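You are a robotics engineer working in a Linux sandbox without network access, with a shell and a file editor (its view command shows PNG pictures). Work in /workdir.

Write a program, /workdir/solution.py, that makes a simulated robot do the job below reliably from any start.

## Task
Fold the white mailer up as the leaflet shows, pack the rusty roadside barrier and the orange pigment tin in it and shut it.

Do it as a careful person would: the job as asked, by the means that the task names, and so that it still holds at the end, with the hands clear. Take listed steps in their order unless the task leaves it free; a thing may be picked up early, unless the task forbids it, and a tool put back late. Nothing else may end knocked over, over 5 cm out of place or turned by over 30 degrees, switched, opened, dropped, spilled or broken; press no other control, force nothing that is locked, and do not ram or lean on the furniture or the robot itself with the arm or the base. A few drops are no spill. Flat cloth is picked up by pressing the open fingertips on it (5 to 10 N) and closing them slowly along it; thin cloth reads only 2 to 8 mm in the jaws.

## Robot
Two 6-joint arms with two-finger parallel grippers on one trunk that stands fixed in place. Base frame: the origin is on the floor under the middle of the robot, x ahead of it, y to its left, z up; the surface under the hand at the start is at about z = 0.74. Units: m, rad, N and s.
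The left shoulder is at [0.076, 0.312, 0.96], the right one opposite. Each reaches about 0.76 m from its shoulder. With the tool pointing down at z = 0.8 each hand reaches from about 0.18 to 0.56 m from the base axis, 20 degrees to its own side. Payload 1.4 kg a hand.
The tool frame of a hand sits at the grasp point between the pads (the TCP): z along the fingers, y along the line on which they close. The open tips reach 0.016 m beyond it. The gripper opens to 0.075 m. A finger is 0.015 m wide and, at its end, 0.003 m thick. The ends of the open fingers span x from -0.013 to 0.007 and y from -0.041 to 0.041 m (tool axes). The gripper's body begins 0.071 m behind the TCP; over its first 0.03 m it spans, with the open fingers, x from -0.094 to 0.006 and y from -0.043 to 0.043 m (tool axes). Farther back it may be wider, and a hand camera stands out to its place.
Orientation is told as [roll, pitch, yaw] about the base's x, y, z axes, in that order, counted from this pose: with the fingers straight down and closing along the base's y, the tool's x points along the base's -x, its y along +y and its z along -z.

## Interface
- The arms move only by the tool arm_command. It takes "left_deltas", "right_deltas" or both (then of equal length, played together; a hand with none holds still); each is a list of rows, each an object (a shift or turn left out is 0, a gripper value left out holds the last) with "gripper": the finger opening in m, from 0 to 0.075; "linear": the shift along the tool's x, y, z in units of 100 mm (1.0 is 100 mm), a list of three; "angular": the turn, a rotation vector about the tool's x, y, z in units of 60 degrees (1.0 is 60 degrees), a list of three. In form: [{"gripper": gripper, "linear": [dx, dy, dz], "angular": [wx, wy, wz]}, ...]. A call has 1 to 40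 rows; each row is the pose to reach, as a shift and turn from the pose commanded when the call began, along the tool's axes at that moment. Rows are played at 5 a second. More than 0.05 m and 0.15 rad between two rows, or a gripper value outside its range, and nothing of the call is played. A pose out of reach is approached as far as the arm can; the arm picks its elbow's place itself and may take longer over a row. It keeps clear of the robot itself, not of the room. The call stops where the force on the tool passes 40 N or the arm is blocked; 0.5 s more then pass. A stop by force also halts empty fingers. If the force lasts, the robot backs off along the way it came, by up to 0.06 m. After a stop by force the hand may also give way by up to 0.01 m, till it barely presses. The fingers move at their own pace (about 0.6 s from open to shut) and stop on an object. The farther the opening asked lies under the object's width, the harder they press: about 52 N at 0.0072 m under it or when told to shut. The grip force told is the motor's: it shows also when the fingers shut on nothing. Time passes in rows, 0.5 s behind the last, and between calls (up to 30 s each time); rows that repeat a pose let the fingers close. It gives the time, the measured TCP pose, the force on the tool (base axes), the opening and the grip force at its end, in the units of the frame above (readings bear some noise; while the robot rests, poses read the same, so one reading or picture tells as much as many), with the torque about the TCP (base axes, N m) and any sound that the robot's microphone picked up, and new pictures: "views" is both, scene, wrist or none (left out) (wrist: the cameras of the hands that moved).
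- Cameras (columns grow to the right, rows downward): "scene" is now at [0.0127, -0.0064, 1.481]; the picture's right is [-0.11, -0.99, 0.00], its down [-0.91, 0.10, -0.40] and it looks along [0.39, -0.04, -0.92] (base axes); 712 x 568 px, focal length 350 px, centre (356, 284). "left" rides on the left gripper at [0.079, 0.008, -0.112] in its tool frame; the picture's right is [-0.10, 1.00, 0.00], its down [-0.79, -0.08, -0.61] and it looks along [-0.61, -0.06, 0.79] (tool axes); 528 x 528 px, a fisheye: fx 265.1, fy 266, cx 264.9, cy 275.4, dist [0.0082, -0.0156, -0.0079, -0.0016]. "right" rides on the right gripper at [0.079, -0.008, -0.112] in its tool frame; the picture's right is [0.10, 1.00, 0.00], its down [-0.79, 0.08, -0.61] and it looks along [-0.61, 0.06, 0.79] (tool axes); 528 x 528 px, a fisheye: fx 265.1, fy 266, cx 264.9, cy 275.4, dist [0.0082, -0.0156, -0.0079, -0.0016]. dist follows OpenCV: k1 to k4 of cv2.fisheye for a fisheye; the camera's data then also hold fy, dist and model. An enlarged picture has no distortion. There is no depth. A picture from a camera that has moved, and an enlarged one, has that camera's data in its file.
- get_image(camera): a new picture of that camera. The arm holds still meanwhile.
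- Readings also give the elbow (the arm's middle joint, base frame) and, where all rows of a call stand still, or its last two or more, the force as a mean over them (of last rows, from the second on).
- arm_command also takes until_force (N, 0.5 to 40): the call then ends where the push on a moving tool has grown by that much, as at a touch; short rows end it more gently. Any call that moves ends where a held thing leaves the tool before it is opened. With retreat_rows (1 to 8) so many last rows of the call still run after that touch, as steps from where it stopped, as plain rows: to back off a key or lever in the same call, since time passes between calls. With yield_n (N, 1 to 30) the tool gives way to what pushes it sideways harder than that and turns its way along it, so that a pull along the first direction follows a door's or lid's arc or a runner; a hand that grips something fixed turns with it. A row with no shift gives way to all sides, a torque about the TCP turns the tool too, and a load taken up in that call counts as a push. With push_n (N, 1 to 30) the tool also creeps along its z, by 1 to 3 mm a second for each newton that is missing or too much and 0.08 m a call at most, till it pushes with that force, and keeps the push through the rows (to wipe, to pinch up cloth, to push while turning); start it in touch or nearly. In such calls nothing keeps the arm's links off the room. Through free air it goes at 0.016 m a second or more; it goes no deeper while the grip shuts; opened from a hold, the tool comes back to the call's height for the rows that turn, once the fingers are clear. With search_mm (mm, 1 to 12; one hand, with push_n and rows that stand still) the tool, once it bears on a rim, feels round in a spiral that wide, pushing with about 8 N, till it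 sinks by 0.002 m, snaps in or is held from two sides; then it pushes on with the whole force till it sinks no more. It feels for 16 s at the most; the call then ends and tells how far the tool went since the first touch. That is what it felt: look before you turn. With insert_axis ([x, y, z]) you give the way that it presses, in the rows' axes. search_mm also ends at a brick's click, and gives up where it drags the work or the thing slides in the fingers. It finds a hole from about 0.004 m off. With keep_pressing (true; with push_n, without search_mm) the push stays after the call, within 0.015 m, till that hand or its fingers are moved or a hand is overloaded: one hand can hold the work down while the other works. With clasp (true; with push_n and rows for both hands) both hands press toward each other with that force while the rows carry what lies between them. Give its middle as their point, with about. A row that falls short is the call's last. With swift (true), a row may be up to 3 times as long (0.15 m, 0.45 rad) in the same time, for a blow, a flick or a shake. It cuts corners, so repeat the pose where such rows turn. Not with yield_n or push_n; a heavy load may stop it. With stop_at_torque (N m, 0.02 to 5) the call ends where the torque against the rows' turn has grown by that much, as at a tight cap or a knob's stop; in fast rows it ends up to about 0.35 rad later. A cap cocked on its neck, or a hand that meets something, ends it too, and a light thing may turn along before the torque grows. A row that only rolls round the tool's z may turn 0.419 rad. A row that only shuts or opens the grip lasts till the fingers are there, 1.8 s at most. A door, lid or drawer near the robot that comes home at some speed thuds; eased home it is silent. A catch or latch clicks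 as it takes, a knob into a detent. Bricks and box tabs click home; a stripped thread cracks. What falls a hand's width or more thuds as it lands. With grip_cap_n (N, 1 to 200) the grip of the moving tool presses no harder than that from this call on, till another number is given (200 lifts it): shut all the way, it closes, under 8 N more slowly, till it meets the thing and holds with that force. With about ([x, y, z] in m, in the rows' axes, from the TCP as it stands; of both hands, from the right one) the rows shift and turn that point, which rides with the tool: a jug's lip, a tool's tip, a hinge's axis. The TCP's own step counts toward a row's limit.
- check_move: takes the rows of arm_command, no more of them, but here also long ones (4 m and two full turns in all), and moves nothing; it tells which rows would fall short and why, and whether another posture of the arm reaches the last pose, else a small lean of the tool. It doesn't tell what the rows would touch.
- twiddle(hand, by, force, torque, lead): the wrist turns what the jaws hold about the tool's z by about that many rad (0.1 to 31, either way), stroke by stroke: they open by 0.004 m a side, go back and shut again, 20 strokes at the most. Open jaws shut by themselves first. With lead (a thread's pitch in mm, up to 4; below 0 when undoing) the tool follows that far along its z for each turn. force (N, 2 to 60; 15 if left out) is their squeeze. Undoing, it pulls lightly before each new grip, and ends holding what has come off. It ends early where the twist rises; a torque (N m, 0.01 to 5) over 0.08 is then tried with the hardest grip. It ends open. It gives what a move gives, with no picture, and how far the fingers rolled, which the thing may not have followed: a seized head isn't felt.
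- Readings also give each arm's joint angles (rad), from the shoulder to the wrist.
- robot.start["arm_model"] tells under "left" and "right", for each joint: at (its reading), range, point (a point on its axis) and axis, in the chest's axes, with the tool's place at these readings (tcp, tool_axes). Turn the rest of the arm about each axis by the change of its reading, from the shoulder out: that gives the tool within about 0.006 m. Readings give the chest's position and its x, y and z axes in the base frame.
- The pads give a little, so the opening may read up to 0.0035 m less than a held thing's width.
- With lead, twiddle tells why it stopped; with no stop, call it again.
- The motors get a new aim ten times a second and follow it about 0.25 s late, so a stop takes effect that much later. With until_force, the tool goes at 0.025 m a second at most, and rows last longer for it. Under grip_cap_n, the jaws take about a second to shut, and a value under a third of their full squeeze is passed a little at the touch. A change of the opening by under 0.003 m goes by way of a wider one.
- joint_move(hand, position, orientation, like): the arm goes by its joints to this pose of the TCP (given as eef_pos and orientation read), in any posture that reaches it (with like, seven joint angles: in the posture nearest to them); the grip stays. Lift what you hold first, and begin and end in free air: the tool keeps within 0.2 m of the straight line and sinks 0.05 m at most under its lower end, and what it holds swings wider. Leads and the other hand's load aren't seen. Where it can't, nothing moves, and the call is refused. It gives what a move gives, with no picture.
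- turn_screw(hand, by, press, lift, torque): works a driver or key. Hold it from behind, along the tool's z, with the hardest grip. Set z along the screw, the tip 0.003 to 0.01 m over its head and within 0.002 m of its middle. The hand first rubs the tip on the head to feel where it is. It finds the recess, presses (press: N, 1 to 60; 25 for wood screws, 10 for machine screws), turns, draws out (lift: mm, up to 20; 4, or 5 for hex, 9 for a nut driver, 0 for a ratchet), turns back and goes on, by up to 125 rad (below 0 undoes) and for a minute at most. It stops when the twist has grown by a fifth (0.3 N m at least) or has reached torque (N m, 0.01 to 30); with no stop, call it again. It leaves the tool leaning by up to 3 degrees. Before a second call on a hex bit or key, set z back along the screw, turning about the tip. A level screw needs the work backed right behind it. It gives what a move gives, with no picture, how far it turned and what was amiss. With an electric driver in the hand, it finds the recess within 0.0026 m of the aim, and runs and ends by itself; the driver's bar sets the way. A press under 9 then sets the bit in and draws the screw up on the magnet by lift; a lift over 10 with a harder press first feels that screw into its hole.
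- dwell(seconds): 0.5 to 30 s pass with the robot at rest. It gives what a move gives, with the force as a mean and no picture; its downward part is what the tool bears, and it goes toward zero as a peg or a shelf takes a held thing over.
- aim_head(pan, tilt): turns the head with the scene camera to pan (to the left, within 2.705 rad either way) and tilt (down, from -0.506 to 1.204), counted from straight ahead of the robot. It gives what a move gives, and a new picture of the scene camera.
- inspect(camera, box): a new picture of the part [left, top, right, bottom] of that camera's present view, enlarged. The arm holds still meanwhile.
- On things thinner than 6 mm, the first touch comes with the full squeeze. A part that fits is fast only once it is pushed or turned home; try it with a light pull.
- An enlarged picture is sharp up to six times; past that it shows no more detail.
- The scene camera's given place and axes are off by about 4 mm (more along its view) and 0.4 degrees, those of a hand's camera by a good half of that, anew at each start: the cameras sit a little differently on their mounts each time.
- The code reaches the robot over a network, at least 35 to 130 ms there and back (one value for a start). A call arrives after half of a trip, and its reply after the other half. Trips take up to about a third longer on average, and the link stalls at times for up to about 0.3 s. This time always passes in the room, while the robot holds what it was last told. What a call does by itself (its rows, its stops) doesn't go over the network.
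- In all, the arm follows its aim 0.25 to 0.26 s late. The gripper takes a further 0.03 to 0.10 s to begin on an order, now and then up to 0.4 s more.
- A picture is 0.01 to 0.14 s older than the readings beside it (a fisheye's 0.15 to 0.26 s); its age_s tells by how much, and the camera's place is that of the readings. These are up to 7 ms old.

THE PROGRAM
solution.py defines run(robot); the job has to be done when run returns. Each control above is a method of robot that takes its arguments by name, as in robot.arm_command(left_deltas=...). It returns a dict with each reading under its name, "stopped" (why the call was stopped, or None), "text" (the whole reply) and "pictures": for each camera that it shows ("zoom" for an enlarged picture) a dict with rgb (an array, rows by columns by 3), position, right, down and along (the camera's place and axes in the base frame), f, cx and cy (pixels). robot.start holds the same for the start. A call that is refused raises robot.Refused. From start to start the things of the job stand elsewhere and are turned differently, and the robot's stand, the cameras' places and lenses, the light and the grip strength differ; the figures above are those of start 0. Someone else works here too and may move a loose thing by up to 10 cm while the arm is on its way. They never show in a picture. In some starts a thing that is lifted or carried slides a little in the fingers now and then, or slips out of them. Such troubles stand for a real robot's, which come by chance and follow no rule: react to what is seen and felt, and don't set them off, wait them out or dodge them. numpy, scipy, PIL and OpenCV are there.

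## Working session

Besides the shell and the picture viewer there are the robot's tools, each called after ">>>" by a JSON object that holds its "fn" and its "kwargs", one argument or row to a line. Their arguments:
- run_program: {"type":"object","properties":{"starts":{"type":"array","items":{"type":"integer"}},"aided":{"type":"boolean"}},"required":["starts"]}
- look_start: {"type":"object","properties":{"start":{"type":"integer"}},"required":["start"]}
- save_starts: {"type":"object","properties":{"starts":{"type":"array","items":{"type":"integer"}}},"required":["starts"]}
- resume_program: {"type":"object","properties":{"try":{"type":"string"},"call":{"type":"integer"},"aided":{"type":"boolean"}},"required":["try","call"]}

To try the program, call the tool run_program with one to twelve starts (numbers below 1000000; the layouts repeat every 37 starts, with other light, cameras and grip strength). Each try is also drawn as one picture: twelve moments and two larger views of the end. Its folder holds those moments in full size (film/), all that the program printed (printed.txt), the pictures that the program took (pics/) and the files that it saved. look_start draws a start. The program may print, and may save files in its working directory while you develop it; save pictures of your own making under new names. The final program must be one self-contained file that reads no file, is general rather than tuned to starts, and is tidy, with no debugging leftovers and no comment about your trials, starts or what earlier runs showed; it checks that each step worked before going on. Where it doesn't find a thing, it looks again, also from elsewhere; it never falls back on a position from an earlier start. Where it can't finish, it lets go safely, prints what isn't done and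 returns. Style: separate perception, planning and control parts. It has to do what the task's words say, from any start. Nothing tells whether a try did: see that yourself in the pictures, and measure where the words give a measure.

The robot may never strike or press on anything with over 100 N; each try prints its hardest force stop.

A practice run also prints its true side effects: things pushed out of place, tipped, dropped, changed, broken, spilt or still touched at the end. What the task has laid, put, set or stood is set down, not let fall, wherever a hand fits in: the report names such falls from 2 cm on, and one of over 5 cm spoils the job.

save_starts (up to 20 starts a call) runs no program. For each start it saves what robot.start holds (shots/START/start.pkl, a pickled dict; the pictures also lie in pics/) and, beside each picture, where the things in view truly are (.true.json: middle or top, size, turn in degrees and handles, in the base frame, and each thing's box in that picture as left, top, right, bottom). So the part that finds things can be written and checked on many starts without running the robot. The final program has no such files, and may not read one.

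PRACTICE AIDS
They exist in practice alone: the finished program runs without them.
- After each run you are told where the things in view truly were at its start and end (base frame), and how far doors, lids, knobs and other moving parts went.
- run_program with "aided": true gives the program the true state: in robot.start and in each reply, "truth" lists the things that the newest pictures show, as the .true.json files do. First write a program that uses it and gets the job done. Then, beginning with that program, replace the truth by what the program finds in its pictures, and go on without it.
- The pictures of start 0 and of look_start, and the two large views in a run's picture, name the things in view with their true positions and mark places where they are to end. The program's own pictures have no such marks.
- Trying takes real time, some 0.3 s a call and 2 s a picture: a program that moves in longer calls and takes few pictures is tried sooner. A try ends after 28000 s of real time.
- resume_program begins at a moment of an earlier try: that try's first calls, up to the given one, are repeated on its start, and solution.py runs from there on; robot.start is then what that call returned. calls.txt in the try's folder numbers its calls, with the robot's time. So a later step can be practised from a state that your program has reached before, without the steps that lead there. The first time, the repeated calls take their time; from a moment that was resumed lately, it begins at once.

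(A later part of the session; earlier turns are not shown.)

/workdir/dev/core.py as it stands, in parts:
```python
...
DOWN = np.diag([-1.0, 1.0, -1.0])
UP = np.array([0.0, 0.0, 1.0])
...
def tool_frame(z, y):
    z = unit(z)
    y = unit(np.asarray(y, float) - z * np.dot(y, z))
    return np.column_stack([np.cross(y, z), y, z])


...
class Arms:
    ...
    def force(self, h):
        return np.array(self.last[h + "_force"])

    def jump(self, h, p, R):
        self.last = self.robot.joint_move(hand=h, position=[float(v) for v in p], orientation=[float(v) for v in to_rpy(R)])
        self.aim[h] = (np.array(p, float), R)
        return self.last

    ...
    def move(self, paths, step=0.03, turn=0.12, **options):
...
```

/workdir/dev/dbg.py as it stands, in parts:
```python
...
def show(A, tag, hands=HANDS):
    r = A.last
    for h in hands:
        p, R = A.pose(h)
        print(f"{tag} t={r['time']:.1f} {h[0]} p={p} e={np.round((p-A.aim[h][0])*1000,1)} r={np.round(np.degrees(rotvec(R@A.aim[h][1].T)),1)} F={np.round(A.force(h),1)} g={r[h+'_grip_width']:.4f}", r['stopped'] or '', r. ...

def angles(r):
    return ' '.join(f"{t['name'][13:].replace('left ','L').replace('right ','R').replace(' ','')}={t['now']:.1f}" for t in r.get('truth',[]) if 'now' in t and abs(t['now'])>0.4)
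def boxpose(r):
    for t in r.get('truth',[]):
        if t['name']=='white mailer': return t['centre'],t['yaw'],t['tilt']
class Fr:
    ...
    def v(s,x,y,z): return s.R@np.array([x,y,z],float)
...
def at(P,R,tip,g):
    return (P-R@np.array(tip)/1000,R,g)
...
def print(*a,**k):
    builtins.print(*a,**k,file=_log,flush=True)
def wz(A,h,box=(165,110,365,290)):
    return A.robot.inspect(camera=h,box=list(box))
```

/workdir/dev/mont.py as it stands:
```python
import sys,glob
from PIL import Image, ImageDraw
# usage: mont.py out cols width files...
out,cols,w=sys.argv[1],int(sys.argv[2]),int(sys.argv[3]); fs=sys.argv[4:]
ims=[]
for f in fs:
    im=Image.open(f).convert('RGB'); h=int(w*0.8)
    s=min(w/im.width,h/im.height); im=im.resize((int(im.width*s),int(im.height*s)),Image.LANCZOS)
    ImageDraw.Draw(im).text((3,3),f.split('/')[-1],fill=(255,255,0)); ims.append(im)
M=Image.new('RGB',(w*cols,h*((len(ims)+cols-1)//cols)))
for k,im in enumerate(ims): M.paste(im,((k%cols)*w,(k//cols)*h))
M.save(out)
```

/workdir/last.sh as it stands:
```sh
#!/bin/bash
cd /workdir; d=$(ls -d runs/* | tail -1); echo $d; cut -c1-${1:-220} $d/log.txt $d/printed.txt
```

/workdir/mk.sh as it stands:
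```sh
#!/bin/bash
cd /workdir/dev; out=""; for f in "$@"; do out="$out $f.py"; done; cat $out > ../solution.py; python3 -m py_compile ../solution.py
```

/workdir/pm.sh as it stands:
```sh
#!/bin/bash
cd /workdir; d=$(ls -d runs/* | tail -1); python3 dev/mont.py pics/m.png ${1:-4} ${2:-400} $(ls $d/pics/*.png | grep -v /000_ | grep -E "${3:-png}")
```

View /workdir/pics/m.png

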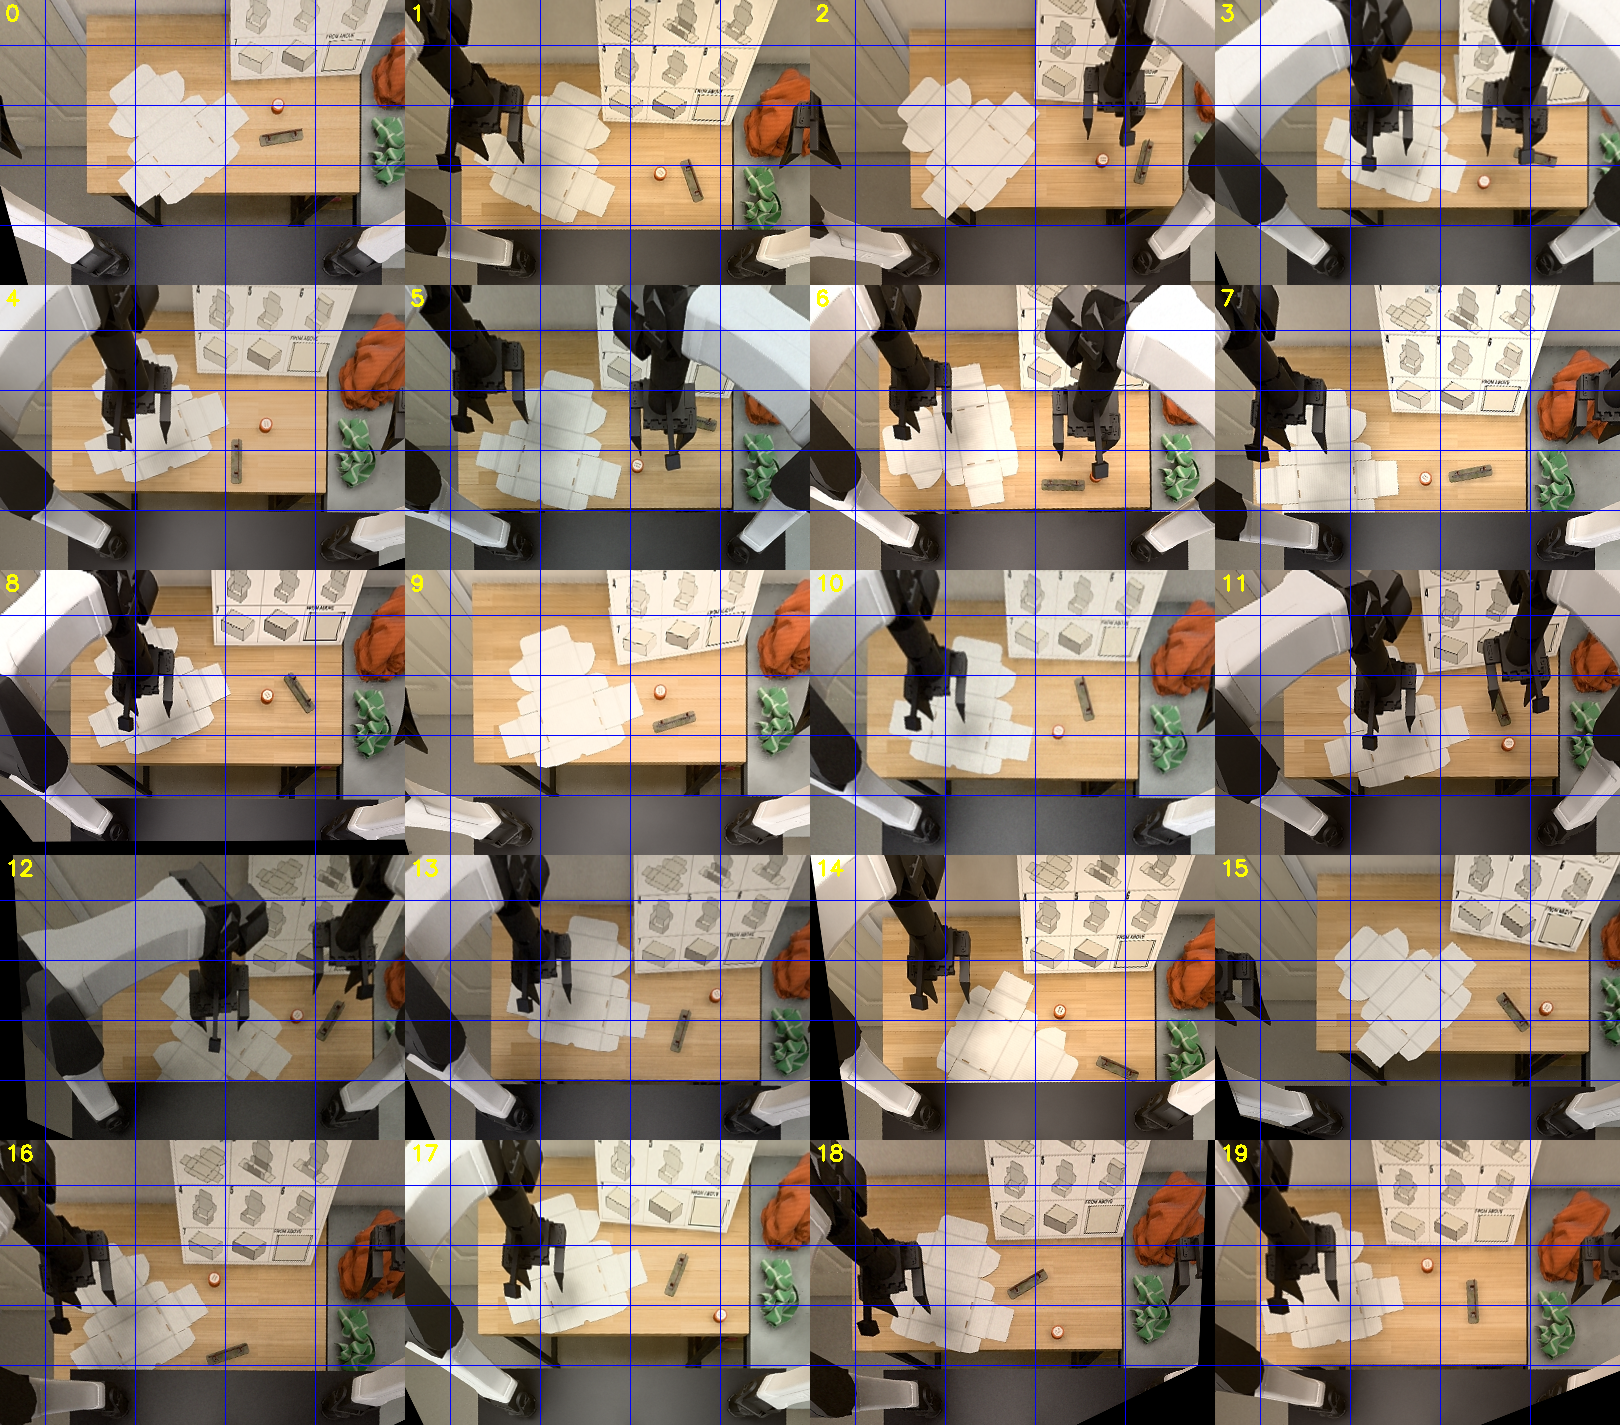

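```bash
cd /workdir
cat > dev/e4.py <<'EOF'
def run(robot):
    A=Arms(robot); A.cam=robot.start['pictures']['scene']
    c,yaw,_=boxpose(robot.start); B=Fr(c,yaw)
    TIP=(0,0,16)
    def H(B,z,x=0,y=10,g=0.075): return at(B.p(x,y,z),tool_frame(-UP,B.v(-1,0,0)),TIP,g)
    A.jump('left',*H(B,120)[:2])
    A.move({'left':[H(B,20)]},step=0.02); A.move({'left':[H(B,-10)]},step=0.006); show(A,'press',['left'])
    B2=Fr([0.375,0.14],-90)
    A.move({'left':[H(B2,-10)]*3},step=0.008,turn=0.06); show(A,'drag',['left']); print(boxpose(A.last))
    A.move({'left':[H(B2,30)]},step=0.01); r=robot.get_image(camera='scene'); c,yaw,_=boxpose(r); B=Fr(c,yaw); print(c,yaw)
    RL=tool_frame(B.v(0.15,-0.15,-1),B.v(-1,0,0))
    A.move({'left':[at(B.p(-60,0,30),RL,TIP,0.0),at(B.p(-60,0,0),RL,TIP,0.0),at(B.p(-63,-5,-45),RL,TIP,0.0)]},step=0.01); show(A,'hold',['left'])
    S=dict(lean=45,g=0.045)
    def pose(x,y,z):
        RR=tool_frame(B.v(0,np.tan(np.radians(S['lean'])),-1),B.v(0,-1,0)); return at(B.p(x,y,z),RR,(0,S['g']*500,16),S['g'])
    def go(x,y,z,tag,pic=True,step=0.005,**k):
        S.update(k)
        A.move({'right':[pose(x,y,z)]},step=step,turn=0.06)
        p,R=A.pose('right'); r=A.last
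        if pic: r=wz(A,'right',(130,60,420,310))
        print(' ',tag,(x,y,z),'tip',np.round(B.R.T@(p+R@np.array((0,S['g']*500,16))/1000-B.o)*1000,1),'F',np.round(B.R.T@A.force('right'),1),A.last['stopped'] or '',angles(r),boxpose(r))
    A.jump('right',*pose(75,-150,100)[:2])
    go(75,-150,-15,'down',0,0.02)
    go(75,-122,-15,'under')
    def arc(a,r=58): return 75,round(-61.5-r*np.cos(np.radians(a))),round(r*np.sin(np.radians(a)))
    for a in (5,10,15,20,30):
        go(*arc(a),f'a{a}',a==30)
    go(75,-122,-10,'release')
    for top in (60,90,115,140):
        for a in range(10,top,25): go(*arc(a,50),f'a{a}',0,0.01)
        go(*arc(top,50),f'a{top}',1)
        for a in range(top-25,0,-25): go(*arc(a,50),f'b{a}',0,0.01)
        go(75,-122,0,'release')
        A.last=robot.dwell(seconds=5); print(angles(A.last))
    A.last=robot.dwell(seconds=20); print(angles(A.last))
EOF
./mk.sh core dbg e4
```

```text
(no output)
```

>>> {"fn": "run_program", "kwargs": {
  "starts": [0],
  "aided": true
}}

```text
start 0: the program ran to its end; ended at 119 s after 71 calls; force stops 2, the hardest at 40 N; side effects: order box is still touched; picture: runs/011_start0/film.png
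truly, at the start (base frame, m): white mailer middle [0.445, 0.142, 0.741], turned -52.0 degrees; rusty roadside barrier middle [0.484, -0.181, 0.752], turned 99.0 degrees; white mailer inside top [0.448, 0.144, 0.743], turned -52.0 degrees; orange pigment tin middle [0.58, -0.167, 0.749], turned 85.0 degrees; green rag middle [0.427, -0.524, 0.761], its own corners [[0.432, -0.464, 0.742], [0.345, -0.499, 0.742], [0.502, -0.503, 0.764], [0.529, -0.512, 0.741]], 24% lying open; white mailer left inner wall middle [0.32, 0.301, 0.741], turned to 0.0 degrees (shut 90.0, open 0.0); white mailer left wall top middle [0.342, 0.273, 0.741], turned to 0.0 degrees (shut 90.0, open 0.0); white mailer left back ear middle [0.442, 0.295, 0.741], turned to 0.0 degrees (shut 90.0, open 0.0); white mailer left lid wing middle [0.523, 0.345, 0.741], turned to 0.0 degrees (shut 90.0, open 0.0); white mailer left outer wall middle [0.364, 0.245, 0.741], turned to 0.0 degrees (shut 90.0, open 0.0); orange t-shirt middle [0.672, -0.572, 0.784], its own corners (two of the hem, then the upper outer ends) [[0.578, -0.581, 0.743], [0.682, -0.553, 0.742], [0.591, -0.701, 0.752], [0.603, -0.513, 0.741]], the middle of its top edge [0.782, -0.605, 0.745], 12% lying open; white mailer left front ear middle [0.296, 0.181, 0.741], turned to -0.0 degrees (shut 90.0, open 0.0); white mailer lid middle [0.592, 0.257, 0.741], turned to -0.0 degrees (shut 90.0, open 0.0); white mailer back wall middle [0.519, 0.2, 0.741], turned to -0.0 degrees (shut 90.0, open 0.0)
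truly, at the end (base frame, m): white mailer middle [0.437, 0.142, 0.741], turned -52.0 degrees; rusty roadside barrier middle [0.484, -0.181, 0.752], turned 99.0 degrees; white mailer inside top [0.44, 0.145, 0.743], turned -52.0 degrees; orange pigment tin middle [0.58, -0.167, 0.749], turned 85.0 degrees; white mailer right front ear middle [0.439, -0.011, 0.742], turned to 0.0 degrees (shut 90.0, open 0.0); white mailer left outer wall middle [0.356, 0.245, 0.741], turned to 0.0 degrees (shut 90.0, open 0.0); white mailer front wall middle [0.363, 0.085, 0.741], turned to 0.0 degrees (shut 90.0, open 0.0); white mailer left wall top middle [0.334, 0.274, 0.741], turned to -0.0 degrees (shut 90.0, open 0.0); white mailer left back ear middle [0.434, 0.296, 0.742], turned to 0.0 degrees (shut 90.0, open 0.0); white mailer left front ear middle [0.288, 0.182, 0.742], turned to 0.0 degrees (shut 90.0, open 0.0); white mailer back wall middle [0.511, 0.2, 0.741], turned to -0.0 degrees (shut 90.0, open 0.0); white mailer right outer wall middle [0.517, 0.039, 0.741], turned to 0.0 degrees (shut 90.0, open 0.0); white mailer left inner wall middle [0.312, 0.302, 0.741], turned to 0.0 degrees (shut 90.0, open 0.0); white mailer right wall top middle [0.539, 0.011, 0.742], turned to 0.0 degrees (shut 90.0, open 0.0); white mailer right inner wall middle [0.561, -0.017, 0.741], turned to -0.0 degrees (shut 90.0, open 0.0); white mailer left lid wing middle [0.516, 0.345, 0.742], turned to 0.0 degrees (shut 90.0, open 0.0)
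truly, parts that move: white mailer left inner wall turns from 90 (shut) to 0 (open) degrees: 0 at the start, 0 to 0 on the way, 0 at the end; white mailer left wall top turns from 90 (shut) to 0 (open) degrees: 0 at the start, 0 to 0 on the way, -0 at the end; white mailer left back ear turns from 90 (shut) to 0 (open) degrees: 0 at the start, 0 to 0 on the way, 0 at the end; white mailer left lid wing turns from 90 (shut) to 0 (open) degrees: 0 at the start, 0 to 0 on the way, 0 at the end; white mailer left outer wall turns from 90 (shut) to 0 (open) degrees: 0 at the start, 0 to 0 on the way, 0 at the end; white mailer left front ear turns from 90 (shut) to 0 (open) degrees: -0 at the start, -0 to -0 on the way, 0 at the end; white mailer lid turns from 90 (shut) to 0 (open) degrees: -0 at the start, -0 to -0 on the way, -0 at the end; white mailer back wall turns from 90 (shut) to 0 (open) degrees: -0 at the start, -0 to -0 on the way, -0 at the end
```

```bash
cd /workdir; ./last.sh 170 | grep -v -e above -e ' up'; ./pm.sh 5 280
```

```text
runs/011_start0
press t=4.8 l p=[0.4538 0.1467 0.7595] e=[ 0.9 -1.5 13.5] r=[-0.3 -0.5 -0. ] F=[-1.8 -0.9  5.6] g=0.0751  
drag t=8.2 l p=[0.4149 0.1342 0.7595] e=[29.9 -5.8 13.5] r=[-1.2 -6.  -0. ] F=[ 3.5 -0.9  4.3] g=0.0748  
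([0.438, 0.141, 0.741], -52.0, 0)
[0.436, 0.142, 0.741] -52.0
hold t=13.2 l p=[0.4005 0.1921 0.7565] e=[ 6.8  0.2 45.8] r=[-2.5  0.1  0.9] F=[-4.1  6.4 25.4] g=0.0000  
  down (75, -150, -15) tip [  74.8 -150.5   -3.6] F [ 0.3 -0.6  0.6] stopped in row 6 (right hand): the force on the tool passed its limit at 40 N (the readings are from 
  under (75, -122, -15) tip [  74.5 -146.5   -3.7] F [-0.6 -2.2  0. ] stopped in row 5 (right hand): the force on the tool passed its limit at 40 N (the readings are from
  a5 (75, -119, 5) tip [  73.4 -119.6    6.6] F [ 0.6 -2.1 -0.8]   ([0.436, 0.142, 0.741], -52.0, 0)
  a10 (75, -119, 10) tip [  75.1 -121.6    6. ] F [ 0.2 -0.9 -2.4]   ([0.436, 0.142, 0.741], -52.0, 0)
  a15 (75, -118, 15) tip [  74.9 -120.6   11.3] F [-0.3 -0.9 -1.6]   ([0.436, 0.142, 0.741], -52.0, 0)
  a20 (75, -116, 20) tip [  74.5 -118.8   15.8] F [-0.1  0.1 -1.5]   ([0.436, 0.142, 0.741], -52.0, 0)
  a30 (75, -112, 29) tip [  75.2 -113.9   24.5] F [-1.  -0.2 -1.1]   ([0.436, 0.142, 0.741], -52.0, 0)
  release (75, -122, -10) tip [  73.9 -115.    -1.5] F [0.6 0.4 3.1]   ([0.437, 0.142, 0.742], -52.0, 0)
  a10 (75, -111, 9) tip [  73.8 -114.9    4.2] F [ 1.  -3.2 -0.8]   ([0.437, 0.142, 0.742], -52.0, 0)
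  a35 (75, -102, 29) tip [  75.2 -105.7   24.2] F [-2.1  1.  -4.9]   ([0.437, 0.142, 0.742], -52.0, 0)
  a60 (75, -86, 43) tip [ 74.8 -88.8  38.4] F [-0.9 -0.  -1.5]   ([0.437, 0.142, 0.742], -52.0, 0)
  b35 (75, -102, 29) tip [  75.2 -100.4   30.2] F [-0.7  3.3 -0.1]   ([0.437, 0.142, 0.742], -52.0, 0)
  b10 (75, -111, 9) tip [  75.3 -109.1   10.9] F [0.8 0.5 2. ]   ([0.437, 0.142, 0.742], -52.0, 0)
  release (75, -122, 0) tip [  74.8 -120.7    0.9] F [1.3 0.4 1. ]   ([0.437, 0.142, 0.742], -52.0, 0)

  a10 (75, -111, 9) tip [  75.2 -113.8    3.9] F [ 0.7 -3.6 -1.9]   ([0.437, 0.142, 0.742], -52.0, 0)
  a35 (75, -102, 29) tip [  74.  -104.1   24.1] F [ 0.1 -1.  -1.5]   ([0.437, 0.142, 0.742], -52.0, 0)
  a60 (75, -86, 43) tip [ 74.6 -89.3  38.3] F [-1.9  0.7 -2.2]   ([0.437, 0.142, 0.742], -52.0, 0)
  a85 (75, -66, 50) tip [ 74.6 -67.   51.5] F [ 0.8 -6.2  2.1]   ([0.437, 0.142, 0.742], -52.0, 0)
  a90 (75, -62, 50) tip [ 73.9 -63.2  51.5] F [-0.4 -3.1  1.3]   ([0.437, 0.142, 0.742], -52.0, 0)
  b65 (75, -83, 45) tip [ 76.1 -83.6  41.1] F [-0.8  3.  -1. ]   ([0.437, 0.142, 0.742], -52.0, 0)
  b40 (75, -100, 32) tip [  75.4 -100.5   29.5] F [0.7 3.1 0.3]   ([0.437, 0.142, 0.742], -52.0, 0)
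  b15 (75, -110, 13) tip [  75.7 -109.1   14. ] F [-0.2  1.3  1.5]   ([0.437, 0.142, 0.742], -52.0, 0)
  release (75, -122, 0) tip [  75.4 -121.6    0.7] F [ 1.2 -3.5  4.5]   ([0.437, 0.142, 0.742], -52.0, 0)

  a10 (75, -111, 9) tip [  74.9 -114.3    4. ] F [ 0.5 -1.8  0.8]   ([0.437, 0.142, 0.741], -52.0, 0)
  a35 (75, -102, 29) tip [  74.6 -104.8   24.2] F [-1.1 -1.4 -1.7]   ([0.437, 0.142, 0.741], -52.0, 0)
  a60 (75, -86, 43) tip [ 75.  -89.3  37.3] F [-0.2 -4.9  0.7]   ([0.437, 0.142, 0.741], -52.0, 0)
  a85 (75, -66, 50) tip [ 74.1 -67.3  50.5] F [-0.8 -2.9  0.5]   ([0.437, 0.142, 0.741], -52.0, 0)
  a110 (75, -44, 47) tip [ 73.6 -44.9  47.7] F [ 0.8 -3.4  1.4]   ([0.437, 0.142, 0.741], -52.0, 0)
  a115 (75, -40, 45) tip [ 73.8 -40.1  45.4] F [ 0.4 -2.1  0.5]   ([0.437, 0.142, 0.741], -52.0, 0)
  b90 (75, -62, 50) tip [ 75.9 -62.   46.2] F [ 0.   3.4 -1.1]   ([0.437, 0.142, 0.741], -52.0, 0)
  b65 (75, -83, 45) tip [ 75.8 -84.4  40.7] F [-1.3  6.7 -3.8]   ([0.437, 0.142, 0.741], -52.0, 0)
  b40 (75, -100, 32) tip [ 76.2 -99.4  31. ] F [1.3 1.2 0.8]   ([0.437, 0.142, 0.741], -52.0, 0)
  b15 (75, -110, 13) tip [  75.9 -109.3   13.9] F [-0.7 -0.6  1.7]   ([0.437, 0.142, 0.741], -52.0, 0)
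  release (75, -122, 0) tip [  74.9 -120.9    1.7] F [-0.   0.8  1.7]   ([0.437, 0.142, 0.741], -52.0, 0)

  a10 (75, -111, 9) tip [  74.8 -114.1    4.6] F [ 0.6 -0.6 -0.3]   ([0.437, 0.142, 0.741], -52.0, 0)
  a35 (75, -102, 29) tip [  74.4 -105.4   24.4] F [ 0.2 -1.3 -3.9]   ([0.437, 0.142, 0.741], -52.0, 0)
  a60 (75, -86, 43) tip [ 74.5 -89.8  38.9] F [ 0.3 -1.2 -2.2]   ([0.437, 0.142, 0.741], -52.0, 0)
  a85 (75, -66, 50) tip [ 74.4 -67.   50.8] F [-0.  -5.1  1.9]   ([0.437, 0.142, 0.741], -52.0, 0)
  a110 (75, -44, 47) tip [ 74.  -45.2  47.3] F [ 0.3 -4.4  1.9]   ([0.437, 0.142, 0.741], -52.0, 0)
  a135 (75, -26, 35) tip [ 74.  -28.1  35.6] F [-0.  -2.6  2.7]   ([0.437, 0.142, 0.741], -52.0, 0)
  a140 (75, -23, 32) tip [ 73.3 -23.9  32.8] F [ 0.2 -8.2  3.1]   ([0.437, 0.142, 0.741], -52.0, 0)
  b115 (75, -40, 45) tip [ 75.  -40.1  40.9] F [-0.5  3.7 -2.5]   ([0.437, 0.142, 0.741], -52.0, 0)
  b90 (75, -62, 50) tip [ 74.8 -62.   46. ] F [-0.5  2.7 -2. ]   ([0.437, 0.142, 0.741], -52.0, 0)
  b65 (75, -83, 45) tip [ 75.9 -83.4  41.3] F [1.5 1.5 1.1]   ([0.437, 0.142, 0.741], -52.0, 0)
  b40 (75, -100, 32) tip [  77.  -100.1   29.5] F [ 0.2 -1.2  2.1]   ([0.437, 0.142, 0.741], -52.0, 0)
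  b15 (75, -110, 13) tip [  75.5 -109.5   14.7] F [-0.6  0.6  1.1]   ([0.437, 0.142, 0.741], -52.0, 0)
  release (75, -122, 0) tip [  75.9 -120.9    1.2] F [0.4 2.2 1. ]   ([0.437, 0.142, 0.741], -52.0, 0)
```

View /workdir/pics/m.png

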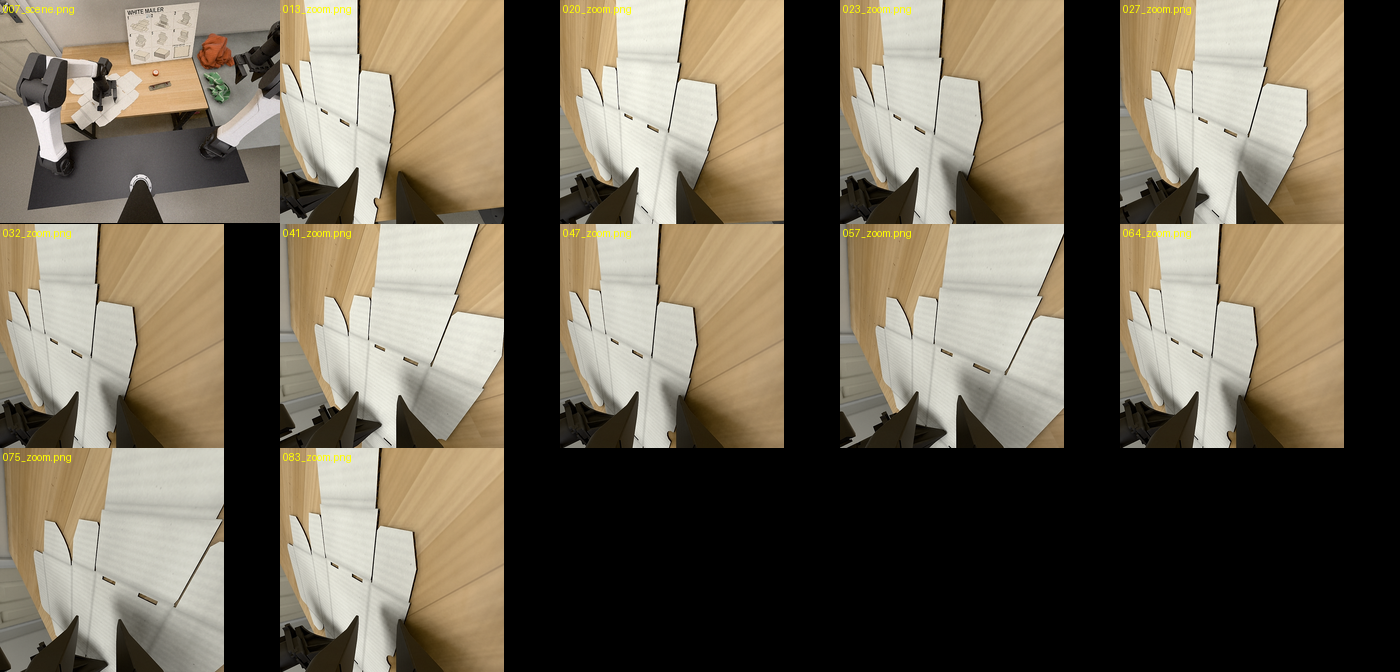

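```bash
cd /workdir
cat > dev/e4.py <<'EOF'
def run(robot):
    A=Arms(robot); A.cam=robot.start['pictures']['scene']
    c,yaw,_=boxpose(robot.start); B=Fr(c,yaw)
    TIP=(0,0,16)
    RL=tool_frame(B.v(-0.15,0.0,-1),B.v(-1,0,0))
    A.jump('left',[0.25,0.35,0.92],DOWN)
    A.jump('right',*at(B.p(75,0,120),RL,TIP,0)[:2])
    A.move({'right':[at(B.p(75,0,30),RL,TIP,0.0)]},step=0.03)
    A.move({'right':[at(B.p(75,0,0),RL,TIP,0.0),at(B.p(78,0,-45),RL,TIP,0.0)]},step=0.006); show(A,'hold',['right'])
    S=dict(lean=45,g=0.045); h='left'; X=-80
    def pose(x,y,z):
        RR=tool_frame(B.v(0,np.tan(np.radians(S['lean'])),-1),B.v(0,1,0)); return at(B.p(x,y,z),RR,(0,-S['g']*500,16),S['g'])
    def go(x,y,z,tag,pic=True,step=0.005,quiet=False,**k):
        S.update(k)
        A.move({h:[pose(x,y,z)]},step=step,turn=0.06)
        p,R=A.pose(h); r=A.last
        if pic: r=wz(A,h,(110,60,400,310))
        if not quiet: print(' ',tag,(x,y,z),'tip',np.round(B.R.T@(p+R@np.array((0,-S['g']*500,16))/1000-B.o)*1000,1),'F',np.round(B.R.T@A.force(h),1),A.last['stopped'] or '',angles(r),boxpose(r))
    A.jump(h,*pose(X,-150,100)[:2])
    go(X,-150,-15,'down',0,0.02)
    go(X,-118,-15,'under')
    def arc(a,r=56): return X,round(-61.5-r*np.cos(np.radians(a))),round(r*np.sin(np.radians(a)))
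    for a in (5,10,15,20,30):
        go(*arc(a),f'a{a}',a==30)
    go(X,-120,-10,'release')
    for top in (60,90,115,140):
        for a in range(10,top,25): go(*arc(a,50),f'a{a}',0,0.01,top!=140)
        go(*arc(top,50),f'a{top}',1)
        for a in range(top-25,0,-25): go(*arc(a,50),f'b{a}',0,0.01,top!=140)
        go(X,-122,0,'release')
        A.last=robot.dwell(seconds=5); print(angles(A.last))
    A.last=robot.dwell(seconds=20); print(angles(A.last))
EOF
./mk.sh core dbg e4
```

```text
(no output)
```

>>> {"fn": "run_program", "kwargs": {
  "starts": [11],
  "aided": true
}}

```text
start 11: the program crashed; ended at 7 s after 5 calls; force stops 0; side effects: order box is still touched; picture: runs/012_start11/film.png
truly, at the start (base frame, m): white mailer middle [0.371, 0.141, 0.741], turned -75.0 degrees; rusty roadside barrier middle [0.49, -0.195, 0.752], turned 19.0 degrees; white mailer inside top [0.375, 0.142, 0.743], turned -75.0 degrees; orange pigment tin middle [0.356, -0.221, 0.749], turned 87.0 degrees; white mailer front wall middle [0.281, 0.117, 0.741], turned to 0.0 degrees (shut 90.0, open 0.0); white mailer right front ear middle [0.314, -0.001, 0.741], turned to -0.0 degrees (shut 90.0, open 0.0); white mailer right inner wall middle [0.425, -0.054, 0.741], turned to 0.0 degrees (shut 90.0, open 0.0); white mailer left front ear middle [0.249, 0.235, 0.741], turned to -0.0 degrees (shut 90.0, open 0.0); white mailer right outer wall middle [0.406, 0.015, 0.741], turned to 0.0 degrees (shut 90.0, open 0.0); white mailer right wall top middle [0.415, -0.02, 0.741], turned to 0.0 degrees (shut 90.0, open 0.0); white mailer left outer wall middle [0.337, 0.268, 0.741], turned to 0.0 degrees (shut 90.0, open 0.0); white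 mailer back wall middle [0.462, 0.166, 0.741], turned to -0.0 degrees (shut 90.0, open 0.0); white mailer left wall top middle [0.327, 0.302, 0.741], turned to 0.0 degrees (shut 90.0, open 0.0); white mailer right back ear middle [0.493, 0.048, 0.741], turned to 0.0 degrees (shut 90.0, open 0.0); white mailer left back ear middle [0.428, 0.284, 0.741], turned to 0.0 degrees (shut 90.0, open 0.0); white mailer left inner wall middle [0.318, 0.336, 0.741], turned to 0.0 degrees (shut 90.0, open 0.0)
truly, at the end (base frame, m): white mailer middle [0.371, 0.141, 0.741], turned -75.0 degrees; rusty roadside barrier middle [0.49, -0.195, 0.752], turned 19.0 degrees; white mailer inside top [0.375, 0.142, 0.743], turned -75.0 degrees; orange pigment tin middle [0.356, -0.221, 0.749], turned 87.0 degrees; white mailer right outer wall middle [0.406, 0.015, 0.741], turned to 0.0 degrees (shut 90.0, open 0.0); white mailer right wall top middle [0.415, -0.02, 0.742], turned to -0.0 degrees (shut 90.0, open 0.0); white mailer right back ear middle [0.493, 0.048, 0.741], turned to 0.0 degrees (shut 90.0, open 0.0); white mailer right front ear middle [0.314, -0.001, 0.742], turned to 0.0 degrees (shut 90.0, open 0.0); white mailer right inner wall middle [0.425, -0.054, 0.742], turned to -0.0 degrees (shut 90.0, open 0.0); white mailer back wall middle [0.462, 0.166, 0.741], turned to 0.0 degrees (shut 90.0, open 0.0); white mailer front wall middle [0.281, 0.117, 0.742], turned to 0.0 degrees (shut 90.0, open 0.0); white mailer right lid wing middle [0.581, 0.083, 0.742], turned to 0.0 degrees (shut 90.0, open 0.0); white mailer left inner wall middle [0.318, 0.336, 0.742], turned to -0.0 degrees (shut 90.0, open 0.0); white mailer left wall top middle [0.327, 0.302, 0.742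], turned to -0.0 degrees (shut 90.0, open 0.0); white mailer lid middle [0.551, 0.191, 0.742], turned to -0.0 degrees (shut 90.0, open 0.0); white mailer left front ear middle [0.249, 0.235, 0.742], turned to -0.0 degrees (shut 90.0, open 0.0)
truly, parts that move: white mailer front wall turns from 90 (shut) to 0 (open) degrees: 0 at the start, 0 to 0 on the way, 0 at the end; white mailer right front ear turns from 90 (shut) to 0 (open) degrees: -0 at the start, -0 to -0 on the way, 0 at the end; white mailer right inner wall turns from 90 (shut) to 0 (open) degrees: 0 at the start, 0 to 0 on the way, -0 at the end; white mailer left front ear turns from 90 (shut) to 0 (open) degrees: -0 at the start, -0 to -0 on the way, -0 at the end; white mailer right outer wall turns from 90 (shut) to 0 (open) degrees: 0 at the start, 0 to 0 on the way, 0 at the end; white mailer right wall top turns from 90 (shut) to 0 (open) degrees: 0 at the start, 0 to 0 on the way, -0 at the end; white mailer left outer wall turns from 90 (shut) to 0 (open) degrees: 0 at the start, 0 to 0 on the way, 0 at the end; white mailer back wall turns from 90 (shut) to 0 (open) degrees: -0 at the start, -0 to -0 on the way, 0 at the end
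Traceback (most recent call last):
  File "solution.py", line 180, in run
    A.jump(h,*pose(X,-150,100)[:2])
    ~~~~~~^^^^^^^^^^^^^^^^^^^^^^^^^
  File "solution.py", line 93, in jump
    self.last = self.robot.joint_move(hand=h, position=[float(v) for v in p], orientation=[float(v) for v in to_rpy(R)])
                ~~~~~~~~~~~~~~~~~~~~~^^^^^^^^^^^^^^^^^^^^^^^^^^^^^^^^^^^^^^^^^^^^^^^^^^^^^^^^^^^^^^^^^^^^^^^^^^^^^^^^^^^
Refused: it found no way there; nothing moved
```

```bash
cd /workdir; ./last.sh 170 | grep -v -e above -e ' up'; ./pm.sh 6 240
```

```text
runs/012_start11
hold t=7.1 r p=[0.3915 0.0671 0.7613] e=[-0.3  3.7 50.5] r=[ 1.7  0.7 -0.2] F=[ 2.6  1.4 12.7] g=0.0000  
Traceback (most recent call last):
  File "solution.py", line 180, in run
    A.jump(h,*pose(X,-150,100)[:2])
    ~~~~~~^^^^^^^^^^^^^^^^^^^^^^^^^
  File "solution.py", line 93, in jump
    self.last = self.robot.joint_move(hand=h, position=[float(v) for v in p], orientation=[float(v) for v in to_rpy(R)])
                ~~~~~~~~~~~~~~~~~~~~~^^^^^^^^^^^^^^^^^^^^^^^^^^^^^^^^^^^^^^^^^^^^^^^^^^^^^^^^^^^^^^^^^^^^^^^^^^^^^^^^^^^
Refused: it found no way there; nothing movedTraceback (most recent call last):
  File "/workdir/dev/mont.py", line 10, in <module>
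    M=Image.new('RGB',(w*cols,h*((len(ims)+cols-1)//cols)))
                              ^
NameError: name 'h' is not defined
```

View /workdir/pics/m.png

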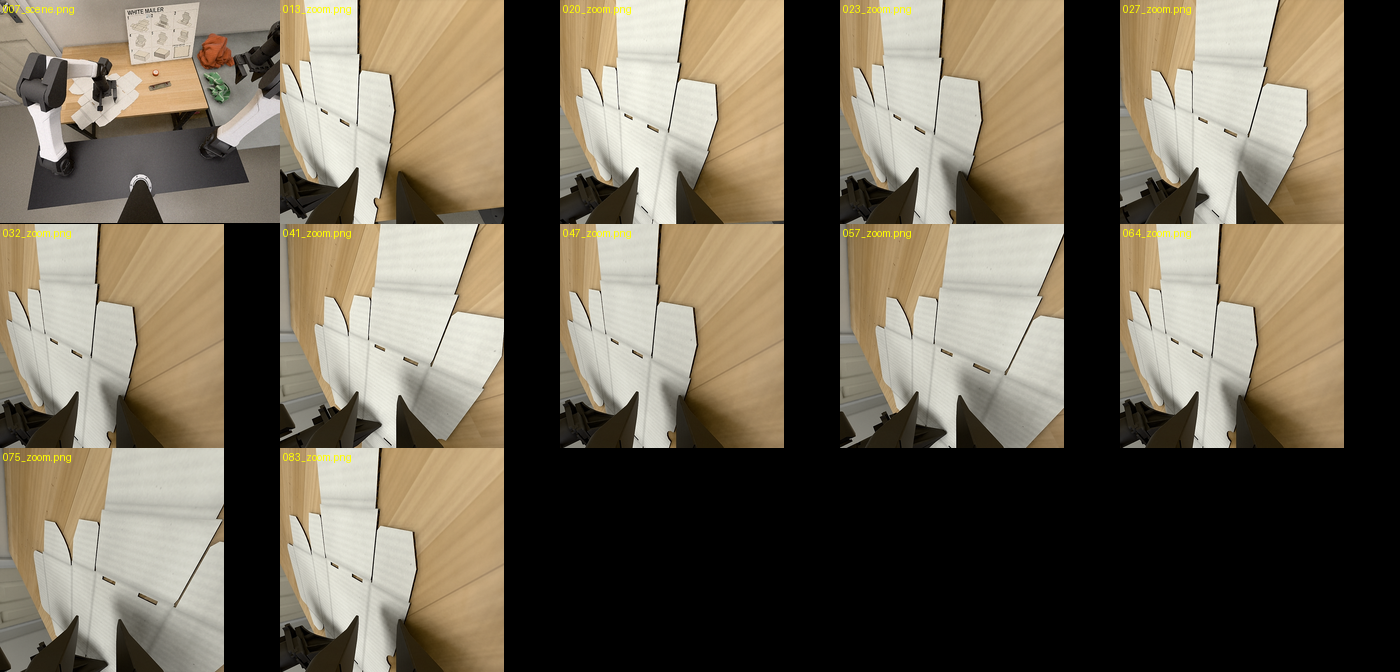

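```bash
cd /workdir && python3 - <<'EOF'
s=open('dev/e4.py').read()
s=s.replace("RL=tool_frame(B.v(-0.15,0.0,-1),B.v(-1,0,0))","RL=tool_frame(B.v(0.2,-0.25,-1),B.v(-1,0,0))")
s=s.replace("A.jump('left',[0.25,0.35,0.92],DOWN)","A.jump('right',[0.28,-0.2,0.92],DOWN)")
s=s.replace("A.jump('right',*at(B.p(75,0,120)","A.jump('left',*at(B.p(-70,15,120)").replace("{'right':[at(B.p(75,0,30)","{'left':[at(B.p(-70,15,30)")
s=s.replace("{'right':[at(B.p(75,0,0),RL,TIP,0.0),at(B.p(78,0,-45),RL,TIP,0.0)]},step=0.006); show(A,'hold',['right'])","{'left':[at(B.p(-70,15,0),RL,TIP,0.0),at(B.p(-75,5,-45),RL,TIP,0.0)]},step=0.006); show(A,'hold',['left'])")
s=s.replace("h='left'; X=-80","h='right'; X=-25").replace("B.v(0,np.tan(np.radians(S['lean'])),-1),B.v(0,1,0))","B.v(-0.5,np.tan(np.radians(S['lean'])),-1),B.v(0,-1,1))").replace("-S['g']*500","S['g']*500").replace("B.v(0,-1,1))","B.v(0,-1,-1))")
s=s.replace("(110,60,400,310)","(130,60,420,310)").replace("go(X,-118,-15,'under')","go(X,-119,-12,'under')").replace("go(X,-150,-15,'down',0,0.02)","go(X,-150,-12,'down',0,0.01)")
open('dev/e4.py','w').write(s)
EOF
./mk.sh core dbg e4; sed -i 's/^cd \/workdir; d=/cd \/workdir; rm -f pics\/m.png; d=/' pm.sh
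```

```text
(no output)
```

>>> {"fn": "run_program", "kwargs": {
  "starts": [11],
  "aided": true
}}

```text
start 11: the program crashed; ended at 7 s after 5 calls; force stops 0; side effects: order box is still touched; picture: runs/013_start11/film.png
truly, at the start (base frame, m): white mailer middle [0.371, 0.141, 0.741], turned -75.0 degrees; rusty roadside barrier middle [0.49, -0.195, 0.752], turned 19.0 degrees; white mailer inside top [0.375, 0.142, 0.743], turned -75.0 degrees; orange pigment tin middle [0.356, -0.221, 0.749], turned 87.0 degrees; white mailer front wall middle [0.281, 0.117, 0.741], turned to 0.0 degrees (shut 90.0, open 0.0); white mailer right front ear middle [0.314, -0.001, 0.741], turned to -0.0 degrees (shut 90.0, open 0.0); white mailer right inner wall middle [0.425, -0.054, 0.741], turned to 0.0 degrees (shut 90.0, open 0.0); white mailer left front ear middle [0.249, 0.235, 0.741], turned to -0.0 degrees (shut 90.0, open 0.0); white mailer right outer wall middle [0.406, 0.015, 0.741], turned to 0.0 degrees (shut 90.0, open 0.0); white mailer right wall top middle [0.415, -0.02, 0.741], turned to 0.0 degrees (shut 90.0, open 0.0); white mailer left outer wall middle [0.337, 0.268, 0.741], turned to 0.0 degrees (shut 90.0, open 0.0); white mailer back wall middle [0.462, 0.166, 0.741], turned to -0.0 degrees (shut 90.0, open 0.0); white mailer left wall top middle [0.327, 0.302, 0.741], turned to 0.0 degrees (shut 90.0, open 0.0); white mailer right back ear middle [0.493, 0.048, 0.741], turned to 0.0 degrees (shut 90.0, open 0.0); white mailer left back ear middle [0.428, 0.284, 0.741], turned to 0.0 degrees (shut 90.0, open 0.0); white mailer left inner wall middle [0.318, 0.336, 0.741], turned to 0.0 degrees (shut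 90.0, open 0.0)
truly, at the end (base frame, m): white mailer middle [0.371, 0.141, 0.741], turned -75.0 degrees; rusty roadside barrier middle [0.49, -0.195, 0.752], turned 19.0 degrees; white mailer inside top [0.375, 0.142, 0.743], turned -75.0 degrees; orange pigment tin middle [0.356, -0.221, 0.749], turned 87.0 degrees; white mailer left outer wall middle [0.337, 0.268, 0.741], turned to 0.0 degrees (shut 90.0, open 0.0); white mailer left back ear middle [0.428, 0.284, 0.741], turned to 0.0 degrees (shut 90.0, open 0.0); white mailer left wall top middle [0.327, 0.302, 0.742], turned to -0.0 degrees (shut 90.0, open 0.0); white mailer back wall middle [0.462, 0.166, 0.741], turned to 0.0 degrees (shut 90.0, open 0.0); white mailer left front ear middle [0.249, 0.235, 0.741], turned to 0.0 degrees (shut 90.0, open 0.0); white mailer left inner wall middle [0.318, 0.336, 0.742], turned to -0.0 degrees (shut 90.0, open 0.0); white mailer front wall middle [0.281, 0.117, 0.742], turned to 0.0 degrees (shut 90.0, open 0.0); white mailer left lid wing middle [0.522, 0.298, 0.742], turned to 0.0 degrees (shut 90.0, open 0.0); white mailer lid middle [0.551, 0.191, 0.742], turned to -0.0 degrees (shut 90.0, open 0.0); white mailer right outer wall middle [0.406, 0.015, 0.742], turned to 0.0 degrees (shut 90.0, open 0.0); white mailer right back ear middle [0.493, 0.048, 0.742], turned to 0.0 degrees (shut 90.0, open 0.0); white mailer right front ear middle [0.314, -0.001, 0.742], turned to -0.0 degrees (shut 90.0, open 0.0)
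truly, parts that move: white mailer front wall turns from 90 (shut) to 0 (open) degrees: 0 at the start, 0 to 0 on the way, 0 at the end; white mailer right front ear turns from 90 (shut) to 0 (open) degrees: -0 at the start, -0 to -0 on the way, -0 at the end; white mailer right inner wall turns from 90 (shut) to 0 (open) degrees: 0 at the start, 0 to 0 on the way, 0 at the end; white mailer left front ear turns from 90 (shut) to 0 (open) degrees: -0 at the start, -0 to -0 on the way, 0 at the end; white mailer right outer wall turns from 90 (shut) to 0 (open) degrees: 0 at the start, 0 to 0 on the way, 0 at the end; white mailer right wall top turns from 90 (shut) to 0 (open) degrees: 0 at the start, 0 to 0 on the way, 0 at the end; white mailer left outer wall turns from 90 (shut) to 0 (open) degrees: 0 at the start, 0 to 0 on the way, 0 at the end; white mailer back wall turns from 90 (shut) to 0 (open) degrees: -0 at the start, -0 to -0 on the way, 0 at the end
Traceback (most recent call last):
  File "solution.py", line 180, in run
    A.jump(h,*pose(X,-150,100)[:2])
    ~~~~~~^^^^^^^^^^^^^^^^^^^^^^^^^
  File "solution.py", line 93, in jump
    self.last = self.robot.joint_move(hand=h, position=[float(v) for v in p], orientation=[float(v) for v in to_rpy(R)])
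                ~~~~~~~~~~~~~~~~~~~~~^^^^^^^^^^^^^^^^^^^^^^^^^^^^^^^^^^^^^^^^^^^^^^^^^^^^^^^^^^^^^^^^^^^^^^^^^^^^^^^^^^^
Refused: it found no way there; nothing moved
```

```bash
cd /workdir; ./last.sh 170 | grep -v -e above -e ' up'; ./pm.sh 6 240
```

```text
runs/013_start11
hold t=6.5 l p=[0.3715 0.2166 0.7594] e=[12.2 -2.1 49.2] r=[-3.1  0.1  2.2] F=[ 0.4  5.6 26.3] g=0.0000  
Traceback (most recent call last):
  File "solution.py", line 180, in run
    A.jump(h,*pose(X,-150,100)[:2])
    ~~~~~~^^^^^^^^^^^^^^^^^^^^^^^^^
  File "solution.py", line 93, in jump
    self.last = self.robot.joint_move(hand=h, position=[float(v) for v in p], orientation=[float(v) for v in to_rpy(R)])
                ~~~~~~~~~~~~~~~~~~~~~^^^^^^^^^^^^^^^^^^^^^^^^^^^^^^^^^^^^^^^^^^^^^^^^^^^^^^^^^^^^^^^^^^^^^^^^^^^^^^^^^^^
Refused: it found no way there; nothing movedTraceback (most recent call last):
  File "/workdir/dev/mont.py", line 10, in <module>
    M=Image.new('RGB',(w*cols,h*((len(ims)+cols-1)//cols)))
                              ^
NameError: name 'h' is not defined
```

View /workdir/pics/m.png

```text
The path /workdir/pics/m.png does not exist. Please provide a valid path.
```

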